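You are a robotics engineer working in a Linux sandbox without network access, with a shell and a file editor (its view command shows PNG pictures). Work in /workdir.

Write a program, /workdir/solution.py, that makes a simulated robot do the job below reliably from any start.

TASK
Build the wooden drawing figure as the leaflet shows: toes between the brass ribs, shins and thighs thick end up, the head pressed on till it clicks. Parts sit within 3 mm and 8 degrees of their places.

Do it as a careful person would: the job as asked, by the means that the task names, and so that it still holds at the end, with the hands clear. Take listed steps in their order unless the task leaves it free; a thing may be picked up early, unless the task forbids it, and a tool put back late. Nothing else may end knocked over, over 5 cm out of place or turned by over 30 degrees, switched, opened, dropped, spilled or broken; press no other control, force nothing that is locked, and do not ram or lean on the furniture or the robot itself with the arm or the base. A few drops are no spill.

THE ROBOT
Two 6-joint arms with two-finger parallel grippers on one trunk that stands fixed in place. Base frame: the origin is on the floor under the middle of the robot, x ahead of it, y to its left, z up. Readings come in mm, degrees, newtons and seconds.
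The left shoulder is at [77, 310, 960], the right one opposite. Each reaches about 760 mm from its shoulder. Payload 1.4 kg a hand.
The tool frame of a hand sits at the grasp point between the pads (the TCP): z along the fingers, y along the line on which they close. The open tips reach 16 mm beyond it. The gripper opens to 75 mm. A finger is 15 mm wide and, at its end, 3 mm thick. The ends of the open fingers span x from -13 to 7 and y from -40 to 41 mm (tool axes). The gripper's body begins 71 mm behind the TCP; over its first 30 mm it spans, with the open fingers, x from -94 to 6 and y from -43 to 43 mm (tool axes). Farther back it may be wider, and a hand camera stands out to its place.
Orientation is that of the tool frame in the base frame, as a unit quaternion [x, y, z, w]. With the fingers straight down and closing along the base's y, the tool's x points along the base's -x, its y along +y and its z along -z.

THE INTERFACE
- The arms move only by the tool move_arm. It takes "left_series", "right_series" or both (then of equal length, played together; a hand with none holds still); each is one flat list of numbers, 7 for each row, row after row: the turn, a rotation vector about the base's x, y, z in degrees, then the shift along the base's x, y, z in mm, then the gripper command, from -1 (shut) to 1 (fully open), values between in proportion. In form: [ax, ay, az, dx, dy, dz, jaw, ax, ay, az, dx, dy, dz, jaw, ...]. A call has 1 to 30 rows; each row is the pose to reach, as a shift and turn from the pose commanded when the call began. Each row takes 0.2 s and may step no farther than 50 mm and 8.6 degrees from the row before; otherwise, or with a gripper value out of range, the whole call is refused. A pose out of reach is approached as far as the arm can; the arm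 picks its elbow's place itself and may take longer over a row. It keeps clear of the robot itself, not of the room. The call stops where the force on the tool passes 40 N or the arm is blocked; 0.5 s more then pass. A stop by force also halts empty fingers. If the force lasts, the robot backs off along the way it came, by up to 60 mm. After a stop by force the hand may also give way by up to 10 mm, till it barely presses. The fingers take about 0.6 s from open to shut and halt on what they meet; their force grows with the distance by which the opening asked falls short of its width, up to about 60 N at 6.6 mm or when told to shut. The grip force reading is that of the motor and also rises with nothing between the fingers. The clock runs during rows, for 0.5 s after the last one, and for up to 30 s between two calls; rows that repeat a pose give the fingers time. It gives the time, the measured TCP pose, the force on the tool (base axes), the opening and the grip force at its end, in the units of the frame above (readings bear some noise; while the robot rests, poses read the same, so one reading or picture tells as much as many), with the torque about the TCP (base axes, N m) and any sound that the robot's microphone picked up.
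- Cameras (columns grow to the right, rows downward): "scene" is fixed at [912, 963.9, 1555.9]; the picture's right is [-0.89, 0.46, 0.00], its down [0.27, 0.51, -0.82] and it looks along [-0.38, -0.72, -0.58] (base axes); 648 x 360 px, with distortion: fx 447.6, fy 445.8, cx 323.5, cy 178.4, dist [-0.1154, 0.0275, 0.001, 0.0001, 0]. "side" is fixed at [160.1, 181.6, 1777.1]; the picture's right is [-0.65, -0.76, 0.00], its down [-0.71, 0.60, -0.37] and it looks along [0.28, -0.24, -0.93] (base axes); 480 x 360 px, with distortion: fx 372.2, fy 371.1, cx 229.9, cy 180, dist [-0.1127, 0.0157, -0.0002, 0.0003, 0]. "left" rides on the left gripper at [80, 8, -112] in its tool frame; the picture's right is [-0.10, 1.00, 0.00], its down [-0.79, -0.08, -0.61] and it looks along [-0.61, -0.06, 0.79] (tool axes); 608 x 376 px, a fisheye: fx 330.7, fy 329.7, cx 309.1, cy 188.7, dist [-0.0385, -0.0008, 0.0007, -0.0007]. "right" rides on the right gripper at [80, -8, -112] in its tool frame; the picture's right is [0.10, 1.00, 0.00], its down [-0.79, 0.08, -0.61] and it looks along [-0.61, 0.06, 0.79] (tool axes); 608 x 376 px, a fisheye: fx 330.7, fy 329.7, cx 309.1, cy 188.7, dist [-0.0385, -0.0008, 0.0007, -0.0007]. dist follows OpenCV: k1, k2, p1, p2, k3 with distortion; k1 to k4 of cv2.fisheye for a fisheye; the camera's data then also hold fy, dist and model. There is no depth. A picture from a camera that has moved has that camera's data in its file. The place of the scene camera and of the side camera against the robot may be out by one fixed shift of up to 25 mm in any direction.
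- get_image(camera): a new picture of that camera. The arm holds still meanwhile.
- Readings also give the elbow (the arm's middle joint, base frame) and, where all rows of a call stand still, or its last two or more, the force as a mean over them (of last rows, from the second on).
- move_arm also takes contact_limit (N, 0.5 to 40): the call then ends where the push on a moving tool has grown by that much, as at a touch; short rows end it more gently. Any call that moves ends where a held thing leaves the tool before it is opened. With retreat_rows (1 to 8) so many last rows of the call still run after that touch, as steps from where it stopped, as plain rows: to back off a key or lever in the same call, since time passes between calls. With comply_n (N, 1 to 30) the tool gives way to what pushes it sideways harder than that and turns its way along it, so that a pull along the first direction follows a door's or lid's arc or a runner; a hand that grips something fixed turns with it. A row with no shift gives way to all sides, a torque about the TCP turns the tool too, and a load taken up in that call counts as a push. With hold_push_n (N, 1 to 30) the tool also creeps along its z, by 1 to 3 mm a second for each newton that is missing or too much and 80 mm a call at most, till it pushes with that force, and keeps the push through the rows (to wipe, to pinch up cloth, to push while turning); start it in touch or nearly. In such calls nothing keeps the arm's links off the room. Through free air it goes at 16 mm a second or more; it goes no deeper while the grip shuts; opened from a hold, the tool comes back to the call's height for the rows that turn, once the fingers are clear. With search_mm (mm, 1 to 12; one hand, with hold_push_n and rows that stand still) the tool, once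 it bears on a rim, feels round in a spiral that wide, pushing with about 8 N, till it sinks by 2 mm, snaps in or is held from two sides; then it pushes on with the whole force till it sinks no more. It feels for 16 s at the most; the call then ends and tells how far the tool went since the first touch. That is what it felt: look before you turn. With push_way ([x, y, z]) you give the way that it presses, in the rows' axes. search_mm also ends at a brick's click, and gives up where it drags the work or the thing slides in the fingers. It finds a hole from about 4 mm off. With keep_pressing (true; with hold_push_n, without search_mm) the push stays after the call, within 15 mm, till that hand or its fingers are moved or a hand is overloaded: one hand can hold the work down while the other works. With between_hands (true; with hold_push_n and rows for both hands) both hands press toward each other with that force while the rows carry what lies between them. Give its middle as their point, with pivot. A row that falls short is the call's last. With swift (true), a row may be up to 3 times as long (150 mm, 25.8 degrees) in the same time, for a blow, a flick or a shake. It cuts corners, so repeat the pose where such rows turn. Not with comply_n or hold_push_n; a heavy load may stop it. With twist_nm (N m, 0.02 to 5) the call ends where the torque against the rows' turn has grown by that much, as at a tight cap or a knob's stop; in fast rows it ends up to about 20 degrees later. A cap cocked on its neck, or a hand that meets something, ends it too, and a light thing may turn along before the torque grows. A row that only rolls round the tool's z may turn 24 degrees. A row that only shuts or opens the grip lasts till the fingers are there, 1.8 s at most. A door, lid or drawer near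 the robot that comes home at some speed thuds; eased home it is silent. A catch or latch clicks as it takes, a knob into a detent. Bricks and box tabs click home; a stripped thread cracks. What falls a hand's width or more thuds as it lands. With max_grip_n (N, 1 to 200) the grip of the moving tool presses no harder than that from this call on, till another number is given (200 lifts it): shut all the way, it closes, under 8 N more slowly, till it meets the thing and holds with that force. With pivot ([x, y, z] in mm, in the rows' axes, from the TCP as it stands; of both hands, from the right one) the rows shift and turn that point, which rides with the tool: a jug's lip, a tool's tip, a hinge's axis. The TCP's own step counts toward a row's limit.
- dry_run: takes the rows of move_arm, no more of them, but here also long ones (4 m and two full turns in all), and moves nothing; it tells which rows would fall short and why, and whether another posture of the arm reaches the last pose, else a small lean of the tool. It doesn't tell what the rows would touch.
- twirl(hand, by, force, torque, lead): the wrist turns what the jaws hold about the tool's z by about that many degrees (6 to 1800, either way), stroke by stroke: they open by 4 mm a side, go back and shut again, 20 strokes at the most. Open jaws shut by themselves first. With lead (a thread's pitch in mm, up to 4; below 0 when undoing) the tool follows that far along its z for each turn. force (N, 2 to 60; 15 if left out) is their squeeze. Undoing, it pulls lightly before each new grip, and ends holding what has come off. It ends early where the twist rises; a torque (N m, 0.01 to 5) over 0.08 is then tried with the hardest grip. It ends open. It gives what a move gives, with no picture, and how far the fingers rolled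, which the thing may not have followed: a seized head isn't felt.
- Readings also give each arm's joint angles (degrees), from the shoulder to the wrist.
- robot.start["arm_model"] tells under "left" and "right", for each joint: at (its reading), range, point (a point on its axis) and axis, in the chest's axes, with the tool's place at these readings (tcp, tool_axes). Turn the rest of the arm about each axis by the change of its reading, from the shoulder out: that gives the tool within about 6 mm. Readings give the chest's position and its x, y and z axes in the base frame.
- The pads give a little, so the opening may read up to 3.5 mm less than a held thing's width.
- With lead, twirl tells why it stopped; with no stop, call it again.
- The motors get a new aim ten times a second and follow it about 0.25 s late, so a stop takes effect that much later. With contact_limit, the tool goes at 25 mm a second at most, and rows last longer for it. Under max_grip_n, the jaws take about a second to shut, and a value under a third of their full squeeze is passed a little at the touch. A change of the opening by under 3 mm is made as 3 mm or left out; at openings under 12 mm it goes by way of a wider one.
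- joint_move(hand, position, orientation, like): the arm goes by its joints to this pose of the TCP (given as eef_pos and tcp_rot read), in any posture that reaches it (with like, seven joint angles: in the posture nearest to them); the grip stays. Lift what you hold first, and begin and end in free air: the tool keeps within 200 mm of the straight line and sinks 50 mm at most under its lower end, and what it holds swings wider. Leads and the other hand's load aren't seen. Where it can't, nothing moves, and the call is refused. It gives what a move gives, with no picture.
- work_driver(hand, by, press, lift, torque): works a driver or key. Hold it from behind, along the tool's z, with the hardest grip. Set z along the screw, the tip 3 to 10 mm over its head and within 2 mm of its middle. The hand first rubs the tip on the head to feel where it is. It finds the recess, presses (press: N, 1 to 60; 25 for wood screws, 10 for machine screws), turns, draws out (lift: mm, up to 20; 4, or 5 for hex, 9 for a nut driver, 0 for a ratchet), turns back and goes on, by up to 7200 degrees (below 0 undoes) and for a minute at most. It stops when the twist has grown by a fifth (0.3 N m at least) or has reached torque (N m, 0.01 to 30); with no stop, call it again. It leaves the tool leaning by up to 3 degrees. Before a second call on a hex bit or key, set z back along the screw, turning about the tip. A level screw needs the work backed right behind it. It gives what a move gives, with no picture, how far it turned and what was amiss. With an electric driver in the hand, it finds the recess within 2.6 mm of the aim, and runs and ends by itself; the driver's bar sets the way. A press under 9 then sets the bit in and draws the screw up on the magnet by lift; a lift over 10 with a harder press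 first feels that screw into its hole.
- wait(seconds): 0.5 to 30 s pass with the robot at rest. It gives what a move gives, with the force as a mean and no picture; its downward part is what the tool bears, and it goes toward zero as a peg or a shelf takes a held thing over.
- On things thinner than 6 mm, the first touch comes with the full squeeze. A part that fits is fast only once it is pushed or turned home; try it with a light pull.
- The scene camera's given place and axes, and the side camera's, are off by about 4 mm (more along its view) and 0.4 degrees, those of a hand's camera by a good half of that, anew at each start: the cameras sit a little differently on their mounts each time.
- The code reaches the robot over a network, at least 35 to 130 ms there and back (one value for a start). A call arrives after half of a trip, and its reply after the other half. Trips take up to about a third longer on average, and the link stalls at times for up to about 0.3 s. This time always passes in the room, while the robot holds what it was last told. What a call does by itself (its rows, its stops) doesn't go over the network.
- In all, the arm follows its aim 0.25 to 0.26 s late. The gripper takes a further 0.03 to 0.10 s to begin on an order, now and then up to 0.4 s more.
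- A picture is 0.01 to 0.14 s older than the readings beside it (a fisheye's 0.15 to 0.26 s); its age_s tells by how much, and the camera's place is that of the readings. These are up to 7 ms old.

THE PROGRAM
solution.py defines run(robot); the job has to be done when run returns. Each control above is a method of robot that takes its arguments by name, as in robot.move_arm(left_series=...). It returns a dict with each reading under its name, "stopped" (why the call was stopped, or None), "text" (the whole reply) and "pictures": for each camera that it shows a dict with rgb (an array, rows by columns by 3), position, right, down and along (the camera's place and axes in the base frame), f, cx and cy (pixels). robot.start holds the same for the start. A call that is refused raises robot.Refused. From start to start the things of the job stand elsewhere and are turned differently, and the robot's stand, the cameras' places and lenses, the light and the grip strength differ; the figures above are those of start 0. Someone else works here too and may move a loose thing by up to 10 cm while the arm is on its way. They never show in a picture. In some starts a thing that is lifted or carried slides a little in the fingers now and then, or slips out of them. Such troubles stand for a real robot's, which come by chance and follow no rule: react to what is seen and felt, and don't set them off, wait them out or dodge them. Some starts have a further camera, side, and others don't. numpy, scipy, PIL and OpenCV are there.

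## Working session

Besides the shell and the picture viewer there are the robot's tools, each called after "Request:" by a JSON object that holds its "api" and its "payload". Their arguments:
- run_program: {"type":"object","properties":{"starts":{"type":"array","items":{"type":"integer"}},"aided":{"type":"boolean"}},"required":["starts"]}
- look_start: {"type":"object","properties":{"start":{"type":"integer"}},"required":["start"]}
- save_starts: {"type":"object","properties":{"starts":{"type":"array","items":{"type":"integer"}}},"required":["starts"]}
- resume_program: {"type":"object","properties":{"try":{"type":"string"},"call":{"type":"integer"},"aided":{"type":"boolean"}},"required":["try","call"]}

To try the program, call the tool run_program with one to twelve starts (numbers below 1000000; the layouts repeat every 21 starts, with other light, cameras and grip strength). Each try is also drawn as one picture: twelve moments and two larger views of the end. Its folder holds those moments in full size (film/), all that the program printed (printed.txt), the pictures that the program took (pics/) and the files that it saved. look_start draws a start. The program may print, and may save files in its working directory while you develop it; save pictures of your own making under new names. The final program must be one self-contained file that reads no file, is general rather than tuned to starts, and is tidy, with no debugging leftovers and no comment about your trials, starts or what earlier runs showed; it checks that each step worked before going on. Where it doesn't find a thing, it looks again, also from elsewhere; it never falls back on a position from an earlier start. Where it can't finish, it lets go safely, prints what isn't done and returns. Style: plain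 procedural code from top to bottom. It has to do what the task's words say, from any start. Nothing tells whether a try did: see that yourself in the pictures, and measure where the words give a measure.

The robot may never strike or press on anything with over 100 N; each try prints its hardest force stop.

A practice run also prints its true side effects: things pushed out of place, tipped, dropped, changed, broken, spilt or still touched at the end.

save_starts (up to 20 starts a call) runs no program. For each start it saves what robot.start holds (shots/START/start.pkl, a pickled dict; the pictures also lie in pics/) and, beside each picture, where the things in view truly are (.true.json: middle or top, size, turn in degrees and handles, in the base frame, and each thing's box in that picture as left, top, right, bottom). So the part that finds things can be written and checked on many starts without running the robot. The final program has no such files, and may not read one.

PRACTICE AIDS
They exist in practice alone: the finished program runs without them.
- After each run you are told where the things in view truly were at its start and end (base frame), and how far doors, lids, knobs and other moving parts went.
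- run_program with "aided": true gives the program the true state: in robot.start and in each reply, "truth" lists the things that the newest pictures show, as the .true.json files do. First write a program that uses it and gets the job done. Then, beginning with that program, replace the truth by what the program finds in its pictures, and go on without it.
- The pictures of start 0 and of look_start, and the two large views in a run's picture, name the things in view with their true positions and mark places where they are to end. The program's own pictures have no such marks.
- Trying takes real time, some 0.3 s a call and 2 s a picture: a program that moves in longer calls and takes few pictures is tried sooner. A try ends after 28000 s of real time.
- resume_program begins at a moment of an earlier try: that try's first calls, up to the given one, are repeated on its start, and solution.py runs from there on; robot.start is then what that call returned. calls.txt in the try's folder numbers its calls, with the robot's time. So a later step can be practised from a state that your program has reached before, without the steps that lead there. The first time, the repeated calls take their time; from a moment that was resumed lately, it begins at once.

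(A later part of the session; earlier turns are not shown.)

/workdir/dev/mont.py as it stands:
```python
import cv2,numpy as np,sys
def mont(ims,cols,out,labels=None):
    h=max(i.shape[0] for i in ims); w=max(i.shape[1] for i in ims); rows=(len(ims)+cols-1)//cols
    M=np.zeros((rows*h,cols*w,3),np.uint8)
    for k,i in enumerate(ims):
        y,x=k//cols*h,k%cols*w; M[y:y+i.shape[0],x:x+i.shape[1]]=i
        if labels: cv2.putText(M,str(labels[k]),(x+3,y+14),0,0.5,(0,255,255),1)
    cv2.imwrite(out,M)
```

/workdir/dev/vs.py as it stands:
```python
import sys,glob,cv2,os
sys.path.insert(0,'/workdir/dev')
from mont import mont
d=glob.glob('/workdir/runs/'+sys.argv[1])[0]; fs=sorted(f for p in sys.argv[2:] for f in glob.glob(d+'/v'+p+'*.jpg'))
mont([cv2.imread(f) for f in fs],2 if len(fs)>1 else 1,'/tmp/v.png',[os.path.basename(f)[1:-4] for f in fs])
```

Request:
{"api": "run_program", "payload": {"starts": [86,87,99,83,71,80,82,64]}}

```text
start 86: the program ran to its end; ended at 2970 s after 1246 calls; force stops 0; side effects: none; picture: runs/047_start86/film.png
truly, at the start (base frame, mm): figure stand middle [517.0, -97.0, 817.0], turned 175.0 degrees; wooden foot middle [404.0, -133.0, 738.0], turned 150.0 degrees; wooden foot middle [606.0, 197.0, 747.0], turned 51.0 degrees; wooden shin middle [460.0, 85.0, 759.0], turned -90.0 degrees; wooden shin middle [528.0, 193.0, 759.0], turned 28.0 degrees; small joint ball middle [524.0, 307.0, 736.0], turned 97.0 degrees; small joint ball middle [565.0, 135.0, 745.0], turned -166.0 degrees; wooden thigh middle [600.0, 85.0, 766.0], turned -90.0 degrees; wooden thigh middle [460.0, 145.0, 766.0], turned -90.0 degrees; small joint ball middle [627.0, 271.0, 736.0], turned 25.0 degrees; small joint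 ball middle [368.0, 169.0, 736.0], turned -141.0 degrees; wooden pelvis middle [442.0, -200.0, 781.0], turned -2.0 degrees; large waist ball middle [336.0, -350.0, 738.0], turned 144.0 degrees; wooden chest middle [462.0, -320.0, 768.0], turned 101.0 degrees; wooden arm middle [536.0, -454.0, 811.0], turned -98.0 degrees; wooden arm middle [543.0, -399.0, 811.0], turned 82.0 degrees
truly, at the end (base frame, mm): figure stand middle [517.0, -97.0, 817.0], turned 175.0 degrees; wooden foot middle [500.0, -82.0, 756.0], turned 174.0 degrees; wooden foot middle [535.0, -84.0, 756.0], turned 176.0 degrees; wooden shin middle [498.0, -96.0, 784.0], turned -110.0 degrees; wooden shin middle [535.0, -98.0, 784.0], turned 78.0 degrees; small joint ball middle [498.0, -95.0, 878.0], turned 44.0 degrees; small joint ball middle [498.0, -95.0, 811.0], turned 178.0 degrees; wooden thigh middle [534.0, -98.0, 845.0], turned -127.0 degrees; wooden thigh middle [499.0, -95.0, 845.0], turned -114.0 degrees; small joint ball middle [534.0, -99.0, 878.0], turned 10.0 degrees; small joint ball middle [534.0, -99.0, 811.0], turned 167.0 degrees; wooden pelvis middle [516.0, -97.0, 935.0], turned -5.0 degrees; large waist ball middle [516.0, -97.0, 920.0], turned 114.0 degrees; wooden chest middle [516.0, -97.0, 957.0], turned 175.0 degrees; wooden arm middle [564.0, -102.0, 916.0], turned -5.0 degrees; wooden arm middle [468.0, -93.0, 916.0], turned 175.0 degrees
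The figure is built.

start 87: the program ran to its end; ended at 5181 s after 2289 calls; force stops 0; side effects: none; picture: runs/047_start87/film.png
truly, at the start (base frame, mm): figure stand middle [486.0, -14.0, 817.0], turned -21.0 degrees; wooden foot middle [423.0, 196.0, 747.0], turned 28.0 degrees; wooden foot middle [495.0, 380.0, 738.0], turned -157.0 degrees; wooden shin middle [360.0, 185.0, 759.0], turned -90.0 degrees; wooden shin middle [430.0, 305.0, 759.0], turned -90.0 degrees; small joint ball middle [295.0, -51.0, 736.0], turned 19.0 degrees; small joint ball middle [312.0, 26.0, 736.0], turned 39.0 degrees; wooden thigh middle [500.0, 185.0, 766.0], turned -90.0 degrees; wooden thigh middle [346.0, 260.0, 766.0], turned 41.0 degrees; small joint ball middle [572.0, 130.0, 736.0], turned 111.0 degrees; small joint ball middle [280.0, 191.0, 736.0], turned -16.0 degrees; wooden pelvis middle [381.0, -256.0, 790.0], turned 10.0 degrees; large waist ball middle [414.0, -355.0, 747.0], turned -140.0 degrees; wooden chest middle [335.0, -324.0, 768.0], turned -33.0 degrees; wooden arm middle [484.0, -355.0, 811.0], turned -103.0 degrees; wooden arm middle [497.0, -302.0, 811.0], turned 77.0 degrees
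truly, at the end (base frame, mm): figure stand middle [486.0, -14.0, 817.0], turned -21.0 degrees; wooden foot middle [465.0, -21.0, 756.0], turned -20.0 degrees; wooden foot middle [498.0, -33.0, 756.0], turned -21.0 degrees; wooden shin middle [469.0, -7.0, 784.0], turned -112.0 degrees; wooden shin middle [504.0, -21.0, 784.0], turned -144.0 degrees; small joint ball middle [469.0, -7.0, 878.0], turned -47.0 degrees; small joint ball middle [469.0, -8.0, 811.0], turned 1.0 degrees; wooden thigh middle [469.0, -8.0, 845.0], turned -148.0 degrees; wooden thigh middle [503.0, -20.0, 845.0], turned -48.0 degrees; small joint ball middle [504.0, -20.0, 811.0], turned 155.0 degrees; small joint ball middle [504.0, -21.0, 878.0], turned -44.0 degrees; wooden pelvis middle [487.0, -14.0, 935.0], turned 158.0 degrees; large waist ball middle [486.0, -14.0, 920.0], turned -167.0 degrees; wooden chest middle [486.0, -14.0, 957.0], turned -21.0 degrees; wooden arm middle [442.0, 4.0, 916.0], turned 159.0 degrees; wooden arm middle [531.0, -32.0, 916.0], turned -21.0 degrees
Setback: the head doesn't click
Setback: the head isn't seen in the hand
Setback: the head isn't where it was
Setback: the left arm was stopped
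Setback: the stand isn't where it was
Setback: the arm isn't in its seat
Setback: the arm isn't where it was
Setback: the arm isn't where it was
Setback: the arm isn't where it was
Setback: the arm isn't where it was
Setback: the arm isn't where it was
Setback: the arm isn't where it was
Setback: the arm isn't where it was
Setback: the arm isn't where it was
Setback: the arm isn't where it was
Not done: arm not in place.

start 99: the program ran to its end; ended at 2650 s after 1105 calls; force stops 0; side effects: none; picture: runs/047_start99/film.png
truly, at the start (base frame, mm): figure stand middle [494.0, -53.0, 817.0], turned -176.0 degrees; wooden foot middle [373.0, -110.0, 738.0], turned 170.0 degrees; wooden foot middle [466.0, 324.0, 738.0], turned -44.0 degrees; wooden shin middle [460.0, 135.0, 759.0], turned -90.0 degrees; wooden shin middle [530.0, 255.0, 759.0], turned -90.0 degrees; small joint ball middle [516.0, 330.0, 736.0], turned -24.0 degrees; small joint ball middle [382.0, 63.0, 736.0], turned 138.0 degrees; wooden thigh middle [591.0, 126.0, 766.0], turned -137.0 degrees; wooden thigh middle [460.0, 195.0, 766.0], turned -90.0 degrees; small joint ball middle [623.0, 337.0, 736.0], turned -138.0 degrees; small joint ball middle [375.0, 287.0, 736.0], turned -36.0 degrees; wooden pelvis middle [450.0, -312.0, 790.0], turned 89.0 degrees; large waist ball middle [435.0, -182.0, 738.0], turned 56.0 degrees; wooden chest middle [618.0, -503.0, 759.0], turned 72.0 degrees; wooden arm middle [590.0, -382.0, 811.0], turned -90.0 degrees; wooden arm middle [590.0, -328.0, 811.0], turned 90.0 degrees
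truly, at the end (base frame, mm): figure stand middle [494.0, -53.0, 817.0], turned -176.0 degrees; wooden foot middle [512.0, -38.0, 756.0], turned -176.0 degrees; wooden foot middle [475.0, -41.0, 756.0], turned -176.0 degrees; wooden shin middle [477.0, -54.0, 784.0], turned -112.0 degrees; wooden shin middle [512.0, -52.0, 784.0], turned -149.0 degrees; small joint ball middle [475.0, -54.0, 878.0], turned -71.0 degrees; small joint ball middle [476.0, -53.0, 811.0], turned 122.0 degrees; wooden thigh middle [512.0, -51.0, 845.0], turned -109.0 degrees; wooden thigh middle [477.0, -54.0, 845.0], turned -161.0 degrees; small joint ball middle [512.0, -52.0, 878.0], turned 160.0 degrees; small joint ball middle [512.0, -51.0, 811.0], turned 33.0 degrees; wooden pelvis middle [494.0, -52.0, 935.0], turned -175.0 degrees; large waist ball middle [495.0, -51.0, 920.0], turned 9.0 degrees; wooden chest middle [494.0, -52.0, 957.0], turned 4.0 degrees; wooden arm middle [542.0, -48.0, 916.0], turned 4.0 degrees; wooden arm middle [446.0, -56.0, 916.0], turned -176.0 degrees
The figure is built.

start 83: the program ran to its end; ended at 3019 s after 1237 calls; force stops 0; side effects: none; picture: runs/047_start83/film.png
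truly, at the start (base frame, mm): figure stand middle [505.0, 33.0, 817.0], turned -84.0 degrees; wooden foot middle [434.0, 122.0, 739.0], turned 86.0 degrees; wooden foot middle [601.0, 320.0, 744.0], turned -137.0 degrees; wooden shin middle [425.0, 220.0, 759.0], turned -104.0 degrees; wooden shin middle [487.0, 370.0, 759.0], turned 32.0 degrees; small joint ball middle [608.0, -7.0, 736.0], turned 162.0 degrees; small joint ball middle [350.0, 76.0, 736.0], turned -27.0 degrees; wooden thigh middle [550.0, 235.0, 766.0], turned -90.0 degrees; wooden thigh middle [410.0, 295.0, 766.0], turned -90.0 degrees; small joint ball middle [381.0, 31.0, 736.0], turned -171.0 degrees; small joint ball middle [576.0, 414.0, 736.0], turned 12.0 degrees; wooden pelvis middle [336.0, -313.0, 781.0], turned 134.0 degrees; large waist ball middle [444.0, -291.0, 747.0], turned 60.0 degrees; wooden chest middle [559.0, -400.0, 759.0], turned 165.0 degrees; wooden arm middle [540.0, -283.0, 811.0], turned -90.0 degrees; wooden arm middle [540.0, -228.0, 811.0], turned 90.0 degrees
truly, at the end (base frame, mm): figure stand middle [505.0, 33.0, 817.0], turned -84.0 degrees; wooden foot middle [494.0, 14.0, 756.0], turned -86.0 degrees; wooden foot middle [490.0, 49.0, 756.0], turned -83.0 degrees; wooden shin middle [504.0, 51.0, 784.0], turned -158.0 degrees; wooden shin middle [507.0, 15.0, 784.0], turned 67.0 degrees; small joint ball middle [508.0, 15.0, 878.0], turned 163.0 degrees; small joint ball middle [503.0, 50.0, 811.0], turned 24.0 degrees; wooden thigh middle [507.0, 15.0, 845.0], turned 165.0 degrees; wooden thigh middle [503.0, 51.0, 845.0], turned -173.0 degrees; small joint ball middle [507.0, 15.0, 811.0], turned -177.0 degrees; small joint ball middle [503.0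, 51.0, 878.0], turned -23.0 degrees; wooden pelvis middle [506.0, 33.0, 935.0], turned 95.0 degrees; large waist ball middle [505.0, 33.0, 920.0], turned 173.0 degrees; wooden chest middle [506.0, 33.0, 957.0], turned -84.0 degrees; wooden arm middle [511.0, -15.0, 916.0], turned -84.0 degrees; wooden arm middle [501.0, 81.0, 916.0], turned 96.0 degrees
Setback: no grip gets a foot to its place
The figure is built.

start 71: the program ran to its end; ended at 3166 s after 1353 calls; force stops 0; side effects: none; picture: runs/047_start71/film.png
truly, at the start (base frame, mm): figure stand middle [473.0, -105.0, 817.0], turned 0.0 degrees; wooden foot middle [387.0, 260.0, 742.0], turned -88.0 degrees; wooden foot middle [334.0, -132.0, 738.0], turned -10.0 degrees; wooden shin middle [408.0, 95.0, 759.0], turned -91.0 degrees; wooden shin middle [481.0, 214.0, 759.0], turned -91.0 degrees; small joint ball middle [318.0, 28.0, 736.0], turned 80.0 degrees; small joint ball middle [380.0, -165.0, 736.0], turned 21.0 degrees; wooden thigh middle [548.0, 92.0, 766.0], turned -91.0 degrees; wooden thigh middle [409.0, 155.0, 766.0], turned -91.0 degrees; small joint ball middle [403.0, -206.0, 736.0], turned 170.0 degrees; small joint ball middle [619.0, 145.0, 736.0], turned 179.0 degrees; wooden pelvis middle [335.0, -292.0, 781.0], turned -58.0 degrees; large waist ball middle [472.0, -303.0, 747.0], turned -145.0 degrees; wooden chest middle [341.0, -403.0, 746.0], turned 80.0 degrees; wooden arm middle [560.0, -431.0, 811.0], turned -94.0 degrees; wooden arm middle [564.0, -376.0, 811.0], turned 86.0 degrees
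truly, at the end (base frame, mm): figure stand middle [473.0, -105.0, 817.0], turned 0.0 degrees; wooden foot middle [456.0, -119.0, 756.0], turned 0.0 degrees; wooden foot middle [492.0, -119.0, 756.0], turned 0.0 degrees; wooden shin middle [456.0, -105.0, 784.0], turned -89.0 degrees; wooden shin middle [491.0, -105.0, 784.0], turned -124.0 degrees; small joint ball middle [455.0, -105.0, 811.0], turned 33.0 degrees; small joint ball middle [491.0, -104.0, 878.0], turned 75.0 degrees; wooden thigh middle [456.0, -106.0, 845.0], turned -134.0 degrees; wooden thigh middle [492.0, -105.0, 845.0], turned -144.0 degrees; small joint ball middle [491.0, -105.0, 811.0], turned -153.0 degrees; small joint ball middle [455.0, -105.0, 878.0], turned 158.0 degrees; wooden pelvis middle [473.0, -105.0, 935.0], turned 0.0 degrees; large waist ball middle [472.0, -105.0, 920.0], turned -67.0 degrees; wooden chest middle [472.0, -104.0, 957.0], turned 179.0 degrees; wooden arm middle [521.0, -105.0, 916.0], turned -1.0 degrees; wooden arm middle [424.0, -103.0, 916.0], turned 179.0 degrees
Setback: the arm binds in this grip
Setback: the arm doesn't sit right
Setback: the head has moved
Setback: the head isn't where it was
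The figure is built.

start 80: the program ran to its end; ended at 2604 s after 1064 calls; force stops 0; side effects: none; picture: runs/047_start80/film.png
truly, at the start (base frame, mm): figure stand middle [462.0, 15.0, 817.0], turned 109.0 degrees; wooden foot middle [330.0, -94.0, 738.0], turned -95.0 degrees; wooden foot middle [551.0, 442.0, 738.0], turned -110.0 degrees; wooden shin middle [420.0, 234.0, 759.0], turned -92.0 degrees; wooden shin middle [498.0, 326.0, 759.0], turned 167.0 degrees; small joint ball middle [537.0, 155.0, 745.0], turned -4.0 degrees; small joint ball middle [598.0, 291.0, 745.0], turned -138.0 degrees; wooden thigh middle [553.0, 243.0, 766.0], turned -124.0 degrees; wooden thigh middle [422.0, 294.0, 766.0], turned -92.0 degrees; small joint ball middle [314.0, 166.0, 736.0], turned 163.0 degrees; small joint ball middle [468.0, 436.0, 736.0], turned -100.0 degrees; wooden pelvis middle [428.0, -432.0, 781.0], turned -180.0 degrees; large waist ball middle [343.0, 72.0, 738.0], turned -79.0 degrees; wooden chest middle [390.0, -328.0, 768.0], turned -89.0 degrees; wooden arm middle [545.0, -283.0, 811.0], turned -92.0 degrees; wooden arm middle [547.0, -228.0, 811.0], turned 88.0 degrees
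truly, at the end (base frame, mm): figure stand middle [462.0, 15.0, 817.0], turned 109.0 degrees; wooden foot middle [481.0, 2.0, 756.0], turned 109.0 degrees; wooden foot middle [468.0, 36.0, 756.0], turned 107.0 degrees; wooden shin middle [456.0, 32.0, 784.0], turned -173.0 degrees; wooden shin middle [467.0, -2.0, 784.0], turned -133.0 degrees; small joint ball middle [455.0, 32.0, 811.0], turned -17.0 degrees; small joint ball middle [467.0, -1.0, 878.0], turned 179.0 degrees; wooden thigh middle [468.0, -2.0, 845.0], turned -162.0 degrees; wooden thigh middle [456.0, 33.0, 845.0], turned -73.0 degrees; small joint ball middle [468.0, -2.0, 811.0], turned 159.0 degrees; small joint ball middle [455.0, 32.0, 878.0], turned -157.0 degrees; wooden pelvis middle [462.0, 15.0, 935.0], turned -71.0 degrees; large waist ball middle [463.0, 15.0, 920.0], turned -96.0 degrees; wooden chest middle [462.0, 15.0, 957.0], turned -72.0 degrees; wooden arm middle [477.0, -31.0, 916.0], turned -72.0 degrees; wooden arm middle [447.0, 61.0, 916.0], turned 108.0 degrees
The figure is built.

start 82: the program ran to its end; ended at 1923 s after 867 calls; force stops 0; side effects: none; picture: runs/047_start82/film.png
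truly, at the start (base frame, mm): figure stand middle [475.0, 68.0, 817.0], turned -22.0 degrees; wooden foot middle [480.0, 206.0, 747.0], turned -164.0 degrees; wooden foot middle [367.0, 225.0, 738.0], turned -149.0 degrees; wooden shin middle [460.0, 285.0, 759.0], turned -90.0 degrees; wooden shin middle [543.0, 393.0, 759.0], turned -151.0 degrees; small joint ball middle [724.0, 96.0, 736.0], turned -57.0 degrees; small joint ball middle [417.0, 477.0, 736.0], turned -64.0 degrees; wooden thigh middle [621.0, 274.0, 766.0], turned 179.0 degrees; wooden thigh middle [448.0, 349.0, 766.0], turned 8.0 degrees; small joint ball middle [479.0, 477.0, 736.0], turned 51.0 degrees; small joint ball middle [586.0, 368.0, 745.0], turned 38.0 degrees; wooden pelvis middle [660.0, 136.0, 781.0], turned -83.0 degrees; large waist ball middle [583.0, -347.0, 738.0], turned -76.0 degrees; wooden chest middle [401.0, -241.0, 759.0], turned -51.0 degrees; wooden arm middle [590.0, -233.0, 811.0], turned -90.0 degrees; wooden arm middle [590.0, -178.0, 811.0], turned 90.0 degrees
truly, at the end (base frame, mm): figure stand middle [475.0, 68.0, 817.0], turned -22.0 degrees; wooden foot middle [486.0, 49.0, 756.0], turned -21.0 degrees; wooden foot middle [454.0, 63.0, 756.0], turned -23.0 degrees; wooden shin middle [459.0, 75.0, 784.0], turned -134.0 degrees; wooden shin middle [491.0, 61.0, 784.0], turned 172.0 degrees; small joint ball middle [724.0, 96.0, 736.0], turned -57.0 degrees; small joint ball middle [492.0, 62.0, 811.0], turned -114.0 degrees; wooden thigh middle [492.0, 62.0, 845.0], turned 166.0 degrees; wooden thigh middle [458.0, 75.0, 845.0], turned -72.0 degrees; small joint ball middle [459.0, 75.0, 878.0], turned 5.0 degrees; wooden pelvis middle [660.0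, 136.0, 781.0], turned -83.0 degrees; large waist ball middle [583.0, -347.0, 738.0], turned -76.0 degrees; wooden chest middle [401.0, -241.0, 759.0], turned -51.0 degrees; wooden arm middle [590.0, -233.0, 811.0], turned -90.0 degrees; wooden arm middle [590.0, -178.0, 811.0], turned 90.0 degrees; wooden head middle [631.0, -29.0, 743.0], turned 26.0 degrees
Setback: no grip gets a ball to its place
Setback: no grip gets a ball to its place
Setback: no grip gets a ball to its place
Setback: no grip gets a ball to its place
Setback: no grip gets a ball to its place
Setback: no grip gets a ball to its place
Setback: no grip gets a ball to its place
Setback: no grip gets a ball to its place
Setback: no grip gets a ball to its place
Not done: ball, pelvis, waist, chest, arm, arm, head not in place.

start 64: the program did not end by itself; ended at 144 s after 88 calls; force stops 0; side effects: none; picture: runs/047_start64/film.png
truly, at the start (base frame, mm): figure stand middle [495.0, 15.0, 817.0], turned -167.0 degrees; wooden foot middle [549.0, 304.0, 743.0], turned 155.0 degrees; wooden foot middle [480.0, 445.0, 738.0], turned 67.0 degrees; wooden shin middle [373.0, 252.0, 759.0], turned -145.0 degrees; wooden shin middle [430.0, 352.0, 759.0], turned -90.0 degrees; small joint ball middle [336.0, 108.0, 736.0], turned 77.0 degrees; small joint ball middle [554.0, 239.0, 739.0], turned 85.0 degrees; wooden thigh middle [500.0, 232.0, 766.0], turned -90.0 degrees; wooden thigh middle [360.0, 292.0, 766.0], turned -90.0 degrees; small joint ball middle [354.0, 32.0, 736.0], turned 119.0 degrees; small joint ball middle [291.0, 216.0, 736.0], turned 42.0 degrees; wooden pelvis middle [367.0, -442.0, 781.0], turned 148.0 degrees; large waist ball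 middle [551.0, -305.0, 742.0], turned -100.0 degrees; wooden chest middle [289.0, -323.0, 759.0], turned -119.0 degrees; wooden arm middle [490.0, -283.0, 811.0], turned -90.0 degrees; wooden arm middle [490.0, -228.0, 811.0], turned 90.0 degrees
truly, at the end (base frame, mm): figure stand middle [495.0, 15.0, 817.0], turned -167.0 degrees; wooden foot middle [549.0, 304.0, 743.0], turned 155.0 degrees; wooden foot middle [480.0, 445.0, 738.0], turned 67.0 degrees; wooden shin middle [373.0, 252.0, 759.0], turned -145.0 degrees; wooden shin middle [430.0, 352.0, 759.0], turned -90.0 degrees; small joint ball middle [336.0, 108.0, 736.0], turned 77.0 degrees; small joint ball middle [554.0, 239.0, 739.0], turned 85.0 degrees; wooden thigh middle [500.0, 232.0, 766.0], turned -90.0 degrees; wooden thigh middle [360.0, 292.0, 766.0], turned -90.0 degrees; small joint ball middle [354.0, 32.0, 736.0], turned 119.0 degrees; small joint ball middle [291.0, 216.0, 736.0], turned 42.0 degrees; wooden pelvis middle [367.0, -442.0, 781.0], turned 148.0 degrees; large waist ball middle [551.0, -305.0, 742.0], turned -100.0 degrees; wooden chest middle [289.0, -323.0, 759.0], turned -119.0 degrees; wooden arm middle [490.0, -283.0, 811.0], turned -90.0 degrees; wooden arm middle [490.0, -228.0, 811.0], turned 90.0 degrees
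```

```bash
cd /workdir; ls runs/047_start64; cat runs/047_start64/printed.txt | tail; cat runs/047_start64/trace.txt; grep -h " mem " runs/04[567]*/trace.txt | tr '\n' ';'; dmesg 2>/dev/null | tail -5; free -m; cat /sys/fs/cgroup/memory.events 2>/dev/null
```

```text
calls.txt
film
film.png
pics
printed.txt
solution.py
trace.txt
v0089_find_stand_stand.jpg
  89   calibration 0.23
  89   first mat 0.66
  89   first mat 0.65
  89   first leaflet 0.55
  89   first leaflet 0.6
  89   find_stand stand conf 0.60 [487.3  12.5 720.8] tilt 0.6 hd -166.9 [51, 60, 53, 67, 60, 63, 60, 63, 68, 64, 49, 0, 49, 45]
  89   find_stand stand conf 0.01 [0. 0. 0.] tilt 0.0 hd 0.0 [0, 0, 0, 0, 0, 0, 3, 0, 0, -5, 0, 0, 0, 0]
1227 mem 573;1084 mem 563;1463 mem 574;2601 mem 976;1180 mem 568;1208 mem 572;1369 mem 587;1287 mem 575;1108 mem 575;1160 mem 574;1419 mem 570;1080 mem 571;1354 mem 550;1065 mem 562; 868 mem 526;1238 mem 563;1247 mem 513;2290 mem 915;1106 mem 520;               total        used        free      shared  buff/cache   available
Mem:            3984         386        2788          13        1061        3597
Swap:              0           0           0
```

```bash
cd /workdir; awk '/advance pelvis/{f=1} f' runs/047_start87/trace.txt | grep -v -E "glide|fit_figure" | grep -nE "head|PRINT|!!|press|seated arm|find_seated arm" | sed -e 's/STOCK.\{0,40\}\[(/STOCK [(/' | cut -c1-190 | head -90
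```

```text
2: 732   examine head conf 0.63 [ 496.9 -199.4  748.9] tilt 89.1 hd 124.4 [76, 51]
3: 732  take head right pitch 43>43 w 26.8 stop 0 cost 9.7 REST [291.8 -98.5 745.3]
4: 736   reach_for head conf 0.63 [ 496.6 -199.6  748.1] tilt 89.1 hd 124.2 [63]
8: 754   examine head conf 0.52 [276.6 -81.3 740.5] tilt 92.7 hd 11.1 [54, 49]
60: 987   find_seated arm conf 0.53 [514.5 -37.7 955.5] tilt 5.0 hd -21.4 [49, 57]
61: 987   seated arm h 1.6 twist 0.5 base 0.9 crooked 0.13 facing -21.9
74:1045   find_seated arm conf 0.46 [439.2  -6.5 955.9] tilt 2.6 hd 161.9 [46, 44]
75:1045   seated arm h 1.5 twist 3.8 base -0.4 crooked 0.54 facing -21.9
77:1045 == advance head 1
78:1045  take head right pitch -27>66 w 26.8 stop 0 cost 1.0 seat [ 469.1  -28.7 1006.9]
79:1049   reach_for head conf 0.65 [276.4 -81.  739.4] tilt 92.7 hd 12.0 [65]
81:1055  press right pitch 66
82:1067   fit_hold head conf 0.48 [475.3 -25.3 992.8] tilt 0.4 hd 125.1 [44, 45, 48]
83:1067   fit_hold head conf 0.51 [476.2 -25.4 993.1] tilt 3.7 hd 124.9 [46, 48, 51]
85:1083   fit_hold head conf 0.44 [475.4 -23.8 984.5] tilt 1.8 hd 126.1 [38, 46, 43]
86:1083   fit_hold head conf 0.45 [475.5 -24.3 984.5] tilt 3.6 hd 125.1 [38, 47, 44]
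88:1096   fit_hold head conf 0.43 [476.  -23.6 986.6] tilt 6.1 hd 126.6 [35, 44, 46]
89:1096   fit_hold head conf 0.43 [476.3 -23.5 986.5] tilt 6.1 hd 126.8 [34, 45, 46]
91:1098    !! stopped in row 14 (right hand): the arm was blocked; the commanded pose is now the measured one stopped in row 14 (right hand): the arm was blocked; the commanded pose is now t
92:1111   fit_hold head conf 0.52 [475.8 -25.  998.1] tilt 9.1 hd 126.5 [46, 56, 50]
94:1136   fit_hold head conf 0.51 [475.2 -21.  986.9] tilt 3.2 hd 128.2 [37, 57, 58]
96:1152   fit_hold head conf 0.47 [474.6 -23.3 984.1] tilt 2.7 hd 124.7 [40, 50, 47]
98:1171   fit_hold head conf 0.50 [476.7 -22.3 984.8] tilt 1.7 hd 121.3 [40, 55, 50]
99:1171   fit_hold head conf 0.50 [476.4 -21.  985.1] tilt 8.0 hd 127.1 [39, 56, 52]
101:1173    !! stopped in row 14 (right hand): the arm was blocked; the commanded pose is now the measured one stopped in row 14 (right hand): the arm was blocked; the commanded pose is now 
102:1186   fit_hold head conf 0.42 [474.7 -24.7 996.3] tilt 3.7 hd 124.9 [27, 46, 52]
103:1186   fit_hold head conf 0.38 [474.5 -24.7 996.2] tilt 2.4 hd 127.6 [21, 44, 52]
105:1199   fit_hold head conf 0.33 [475.6 -24.3 982.2] tilt 5.4 hd 127.5 [19, 30, 51]
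106:1199   fit_hold head conf 0.39 [476.  -21.8 986.9] tilt 7.8 hd 128.4 [32, 57, 23]
108:1212   fit_hold head conf 0.40 [475.2 -23.8 982.7] tilt 3.6 hd 129.6 [27, 45, 45]
110:1214    !! stopped in row 14 (right hand): the arm was blocked; the commanded pose is now the measured one stopped in row 14 (right hand): the arm was blocked; the commanded pose is now 
111:1214 ** PRINT Setback: the head doesn't click
113:1217 == advance head 1
114:1217  press right pitch 61
115:1228   fit_hold head conf 0.20 [475.1 -23.7 996.4] tilt 4.0 hd 130.9 [8, 20, 32]
116:1228 ** PRINT Setback: the head isn't seen in the hand
118:1231 == advance head 1
120:1236 == advance head 1
121:1242   examine head conf 0.30 [ 282.2 -187.8  736. ] tilt 79.6 hd 178.8 [14, 40]
122:1242 ** PRINT Setback: the head isn't where it was
124:1268    !! None left hand out of reach, approached as far as the arm can: row 1 (row 1: the arm can't take that pose from this posture; short by 8.0 mm and 0.0 degrees)
125:1268 ** PRINT Setback: the left arm was stopped
129:1354   STOCK [('head', 282, -156, 17)]
130:1354 == advance head 1
131:1360   examine head conf 0.70 [ 278.2 -137.3  740.2] tilt 91.4 hd 10.5 [74, 61]
132:1360  take head right pitch -20>72 w 26.8 stop 0 cost 1.0 seat [ 474.5  -23.9 1004. ]
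133:1365   reach_for head conf 0.73 [ 278.2 -137.3  739.9] tilt 91.4 hd 10.2 [73]
135:1371  press right pitch 72
136:1383   fit_hold head conf 0.64 [482.4 -18.5 992.3] tilt 1.0 hd 123.3 [67, 55, 61]
137:1383   fit_hold head conf 0.60 [482.8 -18.7 992.1] tilt 4.1 hd 123.8 [55, 54, 62]
139:1399   fit_hold head conf 0.67 [475.9 -22.4 989.5] tilt 1.6 hd 124.6 [68, 60, 63]
140:1399   fit_hold head conf 0.67 [475.9 -22.5 989.5] tilt 1.2 hd 128.6 [68, 61, 63]
142:1401    !! stopped in row 14 (right hand): the arm was blocked; the commanded pose is now the measured one heard: snap / stopped in row 14 (right hand): the arm was blocked; the commande
143:1411   find_seated head conf 0.64 [476.9 -24.6 984.4] tilt 1.9 hd -38.6 [62, 62]
144:1411   seated head h 0.0 twist -16.5 base -2.4 crooked 0.00 facing -22.0
145:1411   SEAT head
146:1419 ** PRINT Setback: the stand isn't where it was
151:1508   find_seated arm conf 0.22 [448.    3.3 954.6] tilt 2.5 hd 146.3 [7, 40]
152:1515   find_seated arm conf 0.07 [447.3   3.8 954.7] tilt 5.2 hd 150.8 [4, 10]
153:1515   seated arm h inf twist -7.2 base -11.3 crooked 1.06 facing -22.0
154:1515 ** PRINT Setback: the arm isn't in its seat
159:1596   find_seated arm conf 0.36 [513.3 -41.1 952.4] tilt 4.2 hd -25.3 [24, 49]
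160:1602   find_seated arm conf 0.54 [514.1 -39.9 956.6] tilt 4.2 hd -23.2 [54, 53]
161:1602   seated arm h 2.5 twist -1.2 base -5.7 crooked 0.16 facing -22.0
165:1621   find_seated arm conf 0.34 [515.5 -37.8 950.9] tilt 4.4 hd -20.2 [18, 50]
166:1621   seated arm h -3.6 twist 1.8 base 1.7 crooked 0.66 facing -22.0
170:1627 ** PRINT Setback: the arm isn't where it was
177:1703 ** PRINT Setback: the arm isn't where it was
184:1792 ** PRINT Setback: the arm isn't where it was
191:1874 ** PRINT Setback: the arm isn't where it was
198:1958 ** PRINT Setback: the arm isn't where it was
205:2041 ** PRINT Setback: the arm isn't where it was
212:2121 ** PRINT Setback: the arm isn't where it was
219:2203 ** PRINT Setback: the arm isn't where it was
226:2289 ** PRINT Setback: the arm isn't where it was
227:2290 ** PRINT Not done: arm not in place.
```

```bash
cd /workdir; python3 dev/vs.py 047_start87 0754 1049 1067 1083 1096 1111 1136 1171 1186 1212 1228 1383; awk '$1>=1045 && $1<=1112' runs/047_start87/trace.txt | cut -c1-170 | head -60
```

```text
1045   fit_figure chest conf 0.57 [476.5 -22.9 924.8] tilt 0.2 hd -22.3 [56, 57]
1045   find_seated arm conf 0.46 [439.2  -6.5 955.9] tilt 2.6 hd 161.9 [46, 44]
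1045   seated arm h 1.5 twist 3.8 base -0.4 crooked 0.54 facing -21.9
1045   SEAT arm
1045 == advance head 1
1045  take head right pitch -27>66 w 26.8 stop 0 cost 1.0 seat [ 469.1  -28.7 1006.9]
1049   reach_for head conf 0.65 [276.4 -81.  739.4] tilt 92.7 hd 12.0 [65]
1050    glide to z 759.8 miss [-1.5 -0.4 -0.4]
1051    glide to z 755.8 miss [-0.3  0.2 -0.3]
1052    glide to z 751.8 miss [-0.3  0.2  0.8]
1053    glide to z 746.8 miss [-0.9 -0.1  0.4]
1055    glide to z 786.8 miss [-1.4 -1.  -0.8]
1055   width 24.6
1055  press right pitch 66
1067   fit_figure chest conf 0.47 [475.1 -23.5 924.4] tilt 1.1 hd -22.4 [49, 46, 45]
1067   fit_hold head conf 0.48 [475.3 -25.3 992.8] tilt 0.4 hd 125.1 [44, 45, 48]
1067   fit_hold head conf 0.51 [476.2 -25.4 993.1] tilt 3.7 hd 124.9 [46, 48, 51]
1067   in hand [0.8 0.  0.6] [ 2.2 -0.   1.5] off [-0.8 -2.7 10.4] [-0.3  0.3 -0. ]
1068    glide to z 1019.9 miss [ 2.3 -0.8  0.5]
1069    glide to z 1015.9 miss [-0.6 -0.  -1.2]
1070    glide to z 1011.9 miss [-1.6  0.7  0.8]
1071    glide to z 1019.9 miss [0.4 0.8 1.2]
1072    glide to z 1015.9 miss [-1.2 -0.5 -1.3]
1073    glide to z 1011.9 miss [ 0.3  0.3 -1.5]
1083   fit_figure chest conf 0.48 [475.6 -23.5 924.1] tilt 0.9 hd -23.6 [52, 46, 41]
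1083   fit_hold head conf 0.44 [475.4 -23.8 984.5] tilt 1.8 hd 126.1 [38, 46, 43]
1083   fit_hold head conf 0.45 [475.5 -24.3 984.5] tilt 3.6 hd 125.1 [38, 47, 44]
1083   in hand [ 0.9 -0.  -1.4] [-0.1 -0.6 -1.8] off [-1.  -1.   2.4] [-1.2 -1.3 -0. ]
1084    glide to z 1019.9 miss [1.  0.1 2.5]
1085    glide to z 1015.9 miss [-0.3  0.5 -1.5]
1086    glide to z 1011.9 miss [-0.5  0.4  0.7]
1096   fit_figure chest conf 0.47 [474.8 -23.  924.5] tilt 0.8 hd -23.4 [51, 43, 43]
1096   fit_hold head conf 0.43 [476.  -23.6 986.6] tilt 6.1 hd 126.6 [35, 44, 46]
1096   fit_hold head conf 0.43 [476.3 -23.5 986.5] tilt 6.1 hd 126.8 [34, 45, 46]
1096   in hand [ 0.3  0.8 -0.2] [ 2.3  0.6 -5.7] off [ 0.4 -1.1  4.2] [-5.2 -3.1 -0. ]
1097    glide to z 1007.2 miss [ 0.1 -0.4  1.2]
1098    !! stopped in row 14 (right hand): the arm was blocked; the commanded pose is now the measured one stopped in row 14 (right hand): the arm was blocked; the comman
1099    glide to z 1046.9 miss [ -5.6  -5.2 -19.2]
1111   fit_figure chest conf 0.46 [475.1 -23.  925.4] tilt 1.1 hd -23.3 [49, 44, 44]
1111   fit_hold head conf 0.52 [475.8 -25.  998.1] tilt 9.1 hd 126.5 [46, 56, 50]
1111   in hand [-1.2  0.1 -0.3] [-0.2 -2.4 -1. ] off [-0.  -2.7 14.7] [-5.4 -7.4 -0. ]
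1112    glide to z 1020.2 miss [0.1 0.2 1.2]
```

View /tmp/v.png

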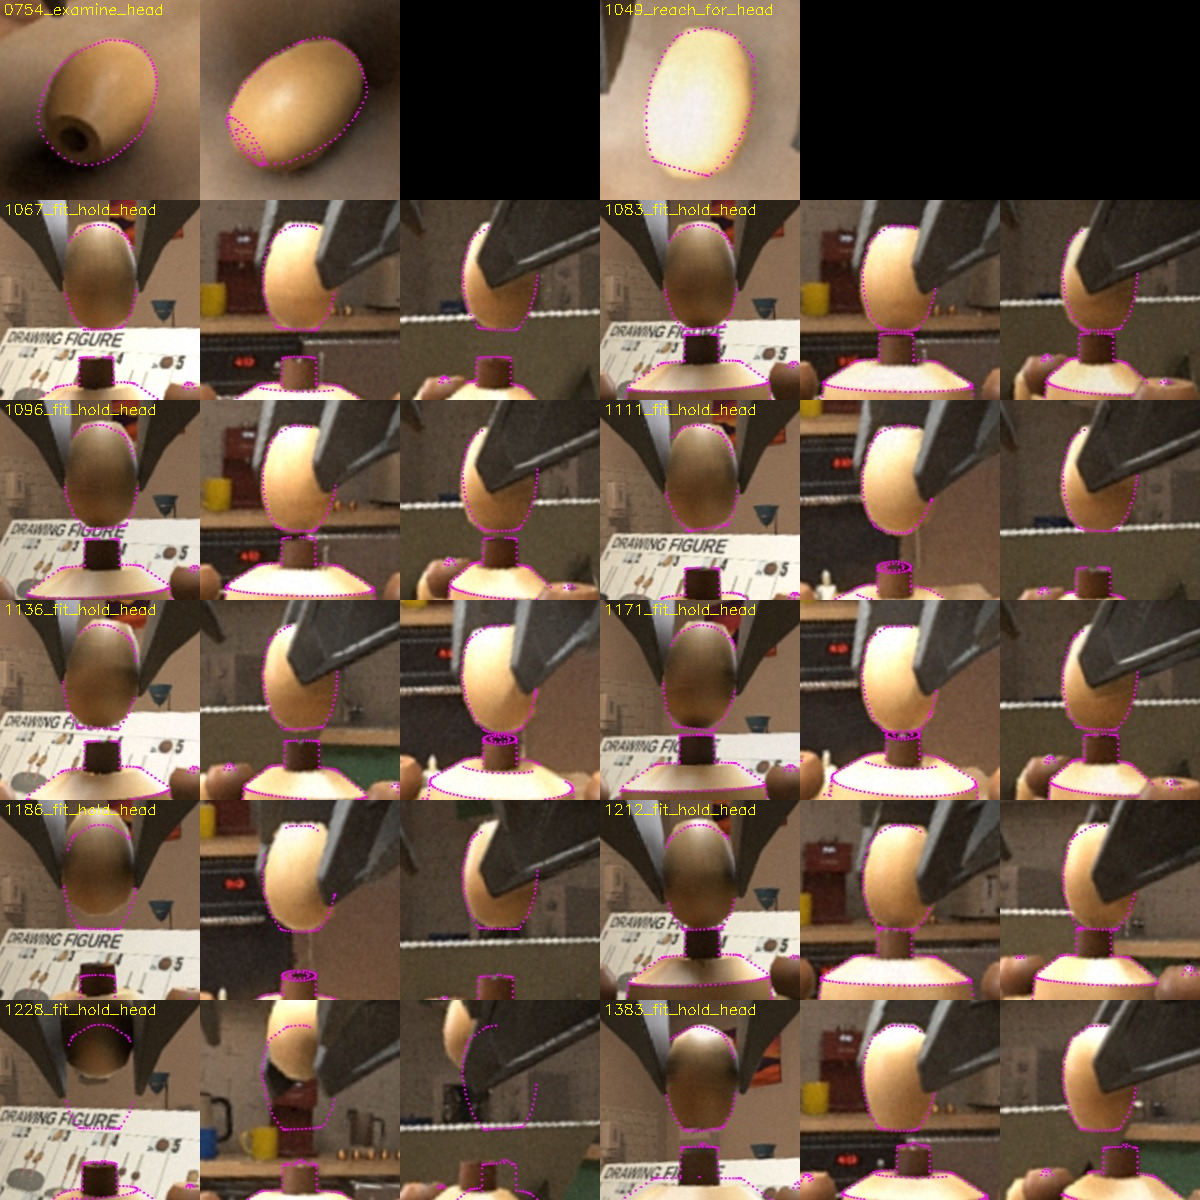

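```bash
cd /workdir; awk '$1>=1399 && $1<=1800' runs/047_start87/trace.txt | cut -c1-200 | grep -v glide | head -60; python3 dev/vs.py 047_start87 1411 1419 1508 1515 1596 1602 1621 1627 1703
```

```text
1399   fit_figure chest conf 0.43 [475.3 -23.4 926.3] tilt 0.9 hd -22.9 [38, 44, 46]
1399   fit_hold head conf 0.67 [475.9 -22.4 989.5] tilt 1.6 hd 124.6 [68, 60, 63]
1399   fit_hold head conf 0.67 [475.9 -22.5 989.5] tilt 1.2 hd 128.6 [68, 61, 63]
1399   in hand [-0.  -0.3 -0. ] [-1.7 -1.   0.6] off [0.3 0.7 4.8] [ 1.6  0.1 -0. ]
1401    !! stopped in row 14 (right hand): the arm was blocked; the commanded pose is now the measured one heard: snap / stopped in row 14 (right hand): the arm was blocked; the commanded pose is now 
1411   fit_figure chest conf 0.44 [476.3 -25.  925.1] tilt 0.5 hd -24.5 [46, 39]
1411   find_seated head conf 0.64 [476.9 -24.6 984.4] tilt 1.9 hd -38.6 [62, 62]
1411   seated head h 0.0 twist -16.5 base -2.4 crooked 0.00 facing -22.0
1411   SEAT head
1419   fit_figure chest conf 0.28 [485.7 -18.6 925.6] tilt 0.2 hd -35.3 [25, 31]
1419 ** PRINT Setback: the stand isn't where it was
1419 == recover
1501   find_stand stand conf 0.45 [478.3 -22.4 724.5] tilt 0.4 hd -25.2 [39, 44, 53, 53, 46, 46, 28, 49, 51, 0, 43, 39]
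1501   find_stand stand conf 0.42 [478.5 -24.6 727.5] tilt 0.4 hd -22.0 [35, 40, 46, 48, 46, 42, 20, 47, 50, 0, 41, 33]
1501   STOCK 24 [478.5 -24.6 727.5] -22 []
1508   fit_figure chest conf 0.41 [483.6 -18.6 925.4] tilt 0.3 hd -33.7 [36, 46]
1508   find_seated arm conf 0.22 [448.    3.3 954.6] tilt 2.5 hd 146.3 [7, 40]
1515   fit_figure chest conf 0.33 [483.5 -18.7 925.6] tilt 0.9 hd -33.3 [36, 46, 35, 8]
1515   find_seated arm conf 0.07 [447.3   3.8 954.7] tilt 5.2 hd 150.8 [4, 10]
1515   seated arm h inf twist -7.2 base -11.3 crooked 1.06 facing -22.0
1515 ** PRINT Setback: the arm isn't in its seat
1515 == recover
1589   find_stand stand conf 0.47 [477.7 -23.1 724.8] tilt 0.4 hd -21.3 [39, 42, 57, 47, 57, 29, 50, 50, 0, 45, 45]
1589   find_stand stand conf 0.45 [477.1 -23.5 727.3] tilt 0.3 hd -22.0 [39, 40, 56, 46, 56, 21, 50, 49, 0, 41, 40]
1589   STOCK 22 [477.1 -23.5 727.3] -22 [('arm', 242, -669, 6)]
1596   fit_figure chest conf 0.35 [483.  -18.6 924.6] tilt 1.2 hd -30.0 [30, 38]
1596   find_seated arm conf 0.36 [513.3 -41.1 952.4] tilt 4.2 hd -25.3 [24, 49]
1602   fit_figure chest conf 0.35 [481.4 -19.6 924.4] tilt 1.0 hd -27.7 [30, 47, 37, 23]
1602   find_seated arm conf 0.54 [514.1 -39.9 956.6] tilt 4.2 hd -23.2 [54, 53]
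1602   seated arm h 2.5 twist -1.2 base -5.7 crooked 0.16 facing -22.0
1602  nudge arm right pitch 75 cost 0.2 [3.5 8.6 0.  0.  0.  0. ]
1606   reach_for arm conf 0.52 [514.4 -39.4 956.4] tilt 4.1 hd -23.9 [52]
1613   NUDGED arm
1621   fit_figure chest conf 0.43 [477.6 -21.6 925.2] tilt 1.3 hd -20.3 [43, 44]
1621   find_seated arm conf 0.34 [515.5 -37.8 950.9] tilt 4.4 hd -20.2 [18, 50]
1621   seated arm h -3.6 twist 1.8 base 1.7 crooked 0.66 facing -22.0
1621   SEAT arm
1621 == advance arm 1
1627   examine arm conf 0.21 [ 219.1 -658.6  734.8] tilt 100.0 hd -73.4 [30, 13]
1627 ** PRINT Setback: the arm isn't where it was
1627 == recover
1697   find_stand stand conf 0.45 [477.4 -24.4 725.6] tilt 0.6 hd -22.5 [39, 47, 46, 35, 43, 53, 47, 45, 0, 44, 46]
1697   find_stand stand conf 0.42 [474.3 -23.9 726.5] tilt 0.1 hd -22.0 [40, 45, 50, 33, 36, 42, 42, 42, 0, 40, 43]
1697   STOCK 21 [474.3 -23.9 726.5] -22 [('arm', 658, -475, 19)]
1697 == advance arm 1
1703   examine arm conf 0.26 [ 671.6 -497.9  736.5] tilt 82.2 hd 48.9 [24, 29]
1703 ** PRINT Setback: the arm isn't where it was
1703 == recover
1782   find_stand stand conf 0.46 [477.1 -24.4 725.5] tilt 0.5 hd -21.2 [45, 51, 37, 52, 59, 30, 30, 48, 45, 0, 45, 45]
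1782   find_stand stand conf 0.44 [474.3 -23.9 726.5] tilt 0.1 hd -22.0 [45, 51, 45, 45, 55, 37, 34, 43, 42, 0, 45, 40]
1782   STOCK 24 [474.3 -23.9 726.5] -22 [('arm', 679, -343, 21)]
1782 == advance arm 1
1792   examine arm conf 0.24 [ 703.5 -358.9  730.1] tilt 99.9 hd -167.7 [19, 30]
1792 ** PRINT Setback: the arm isn't where it was
1792 == recover
```

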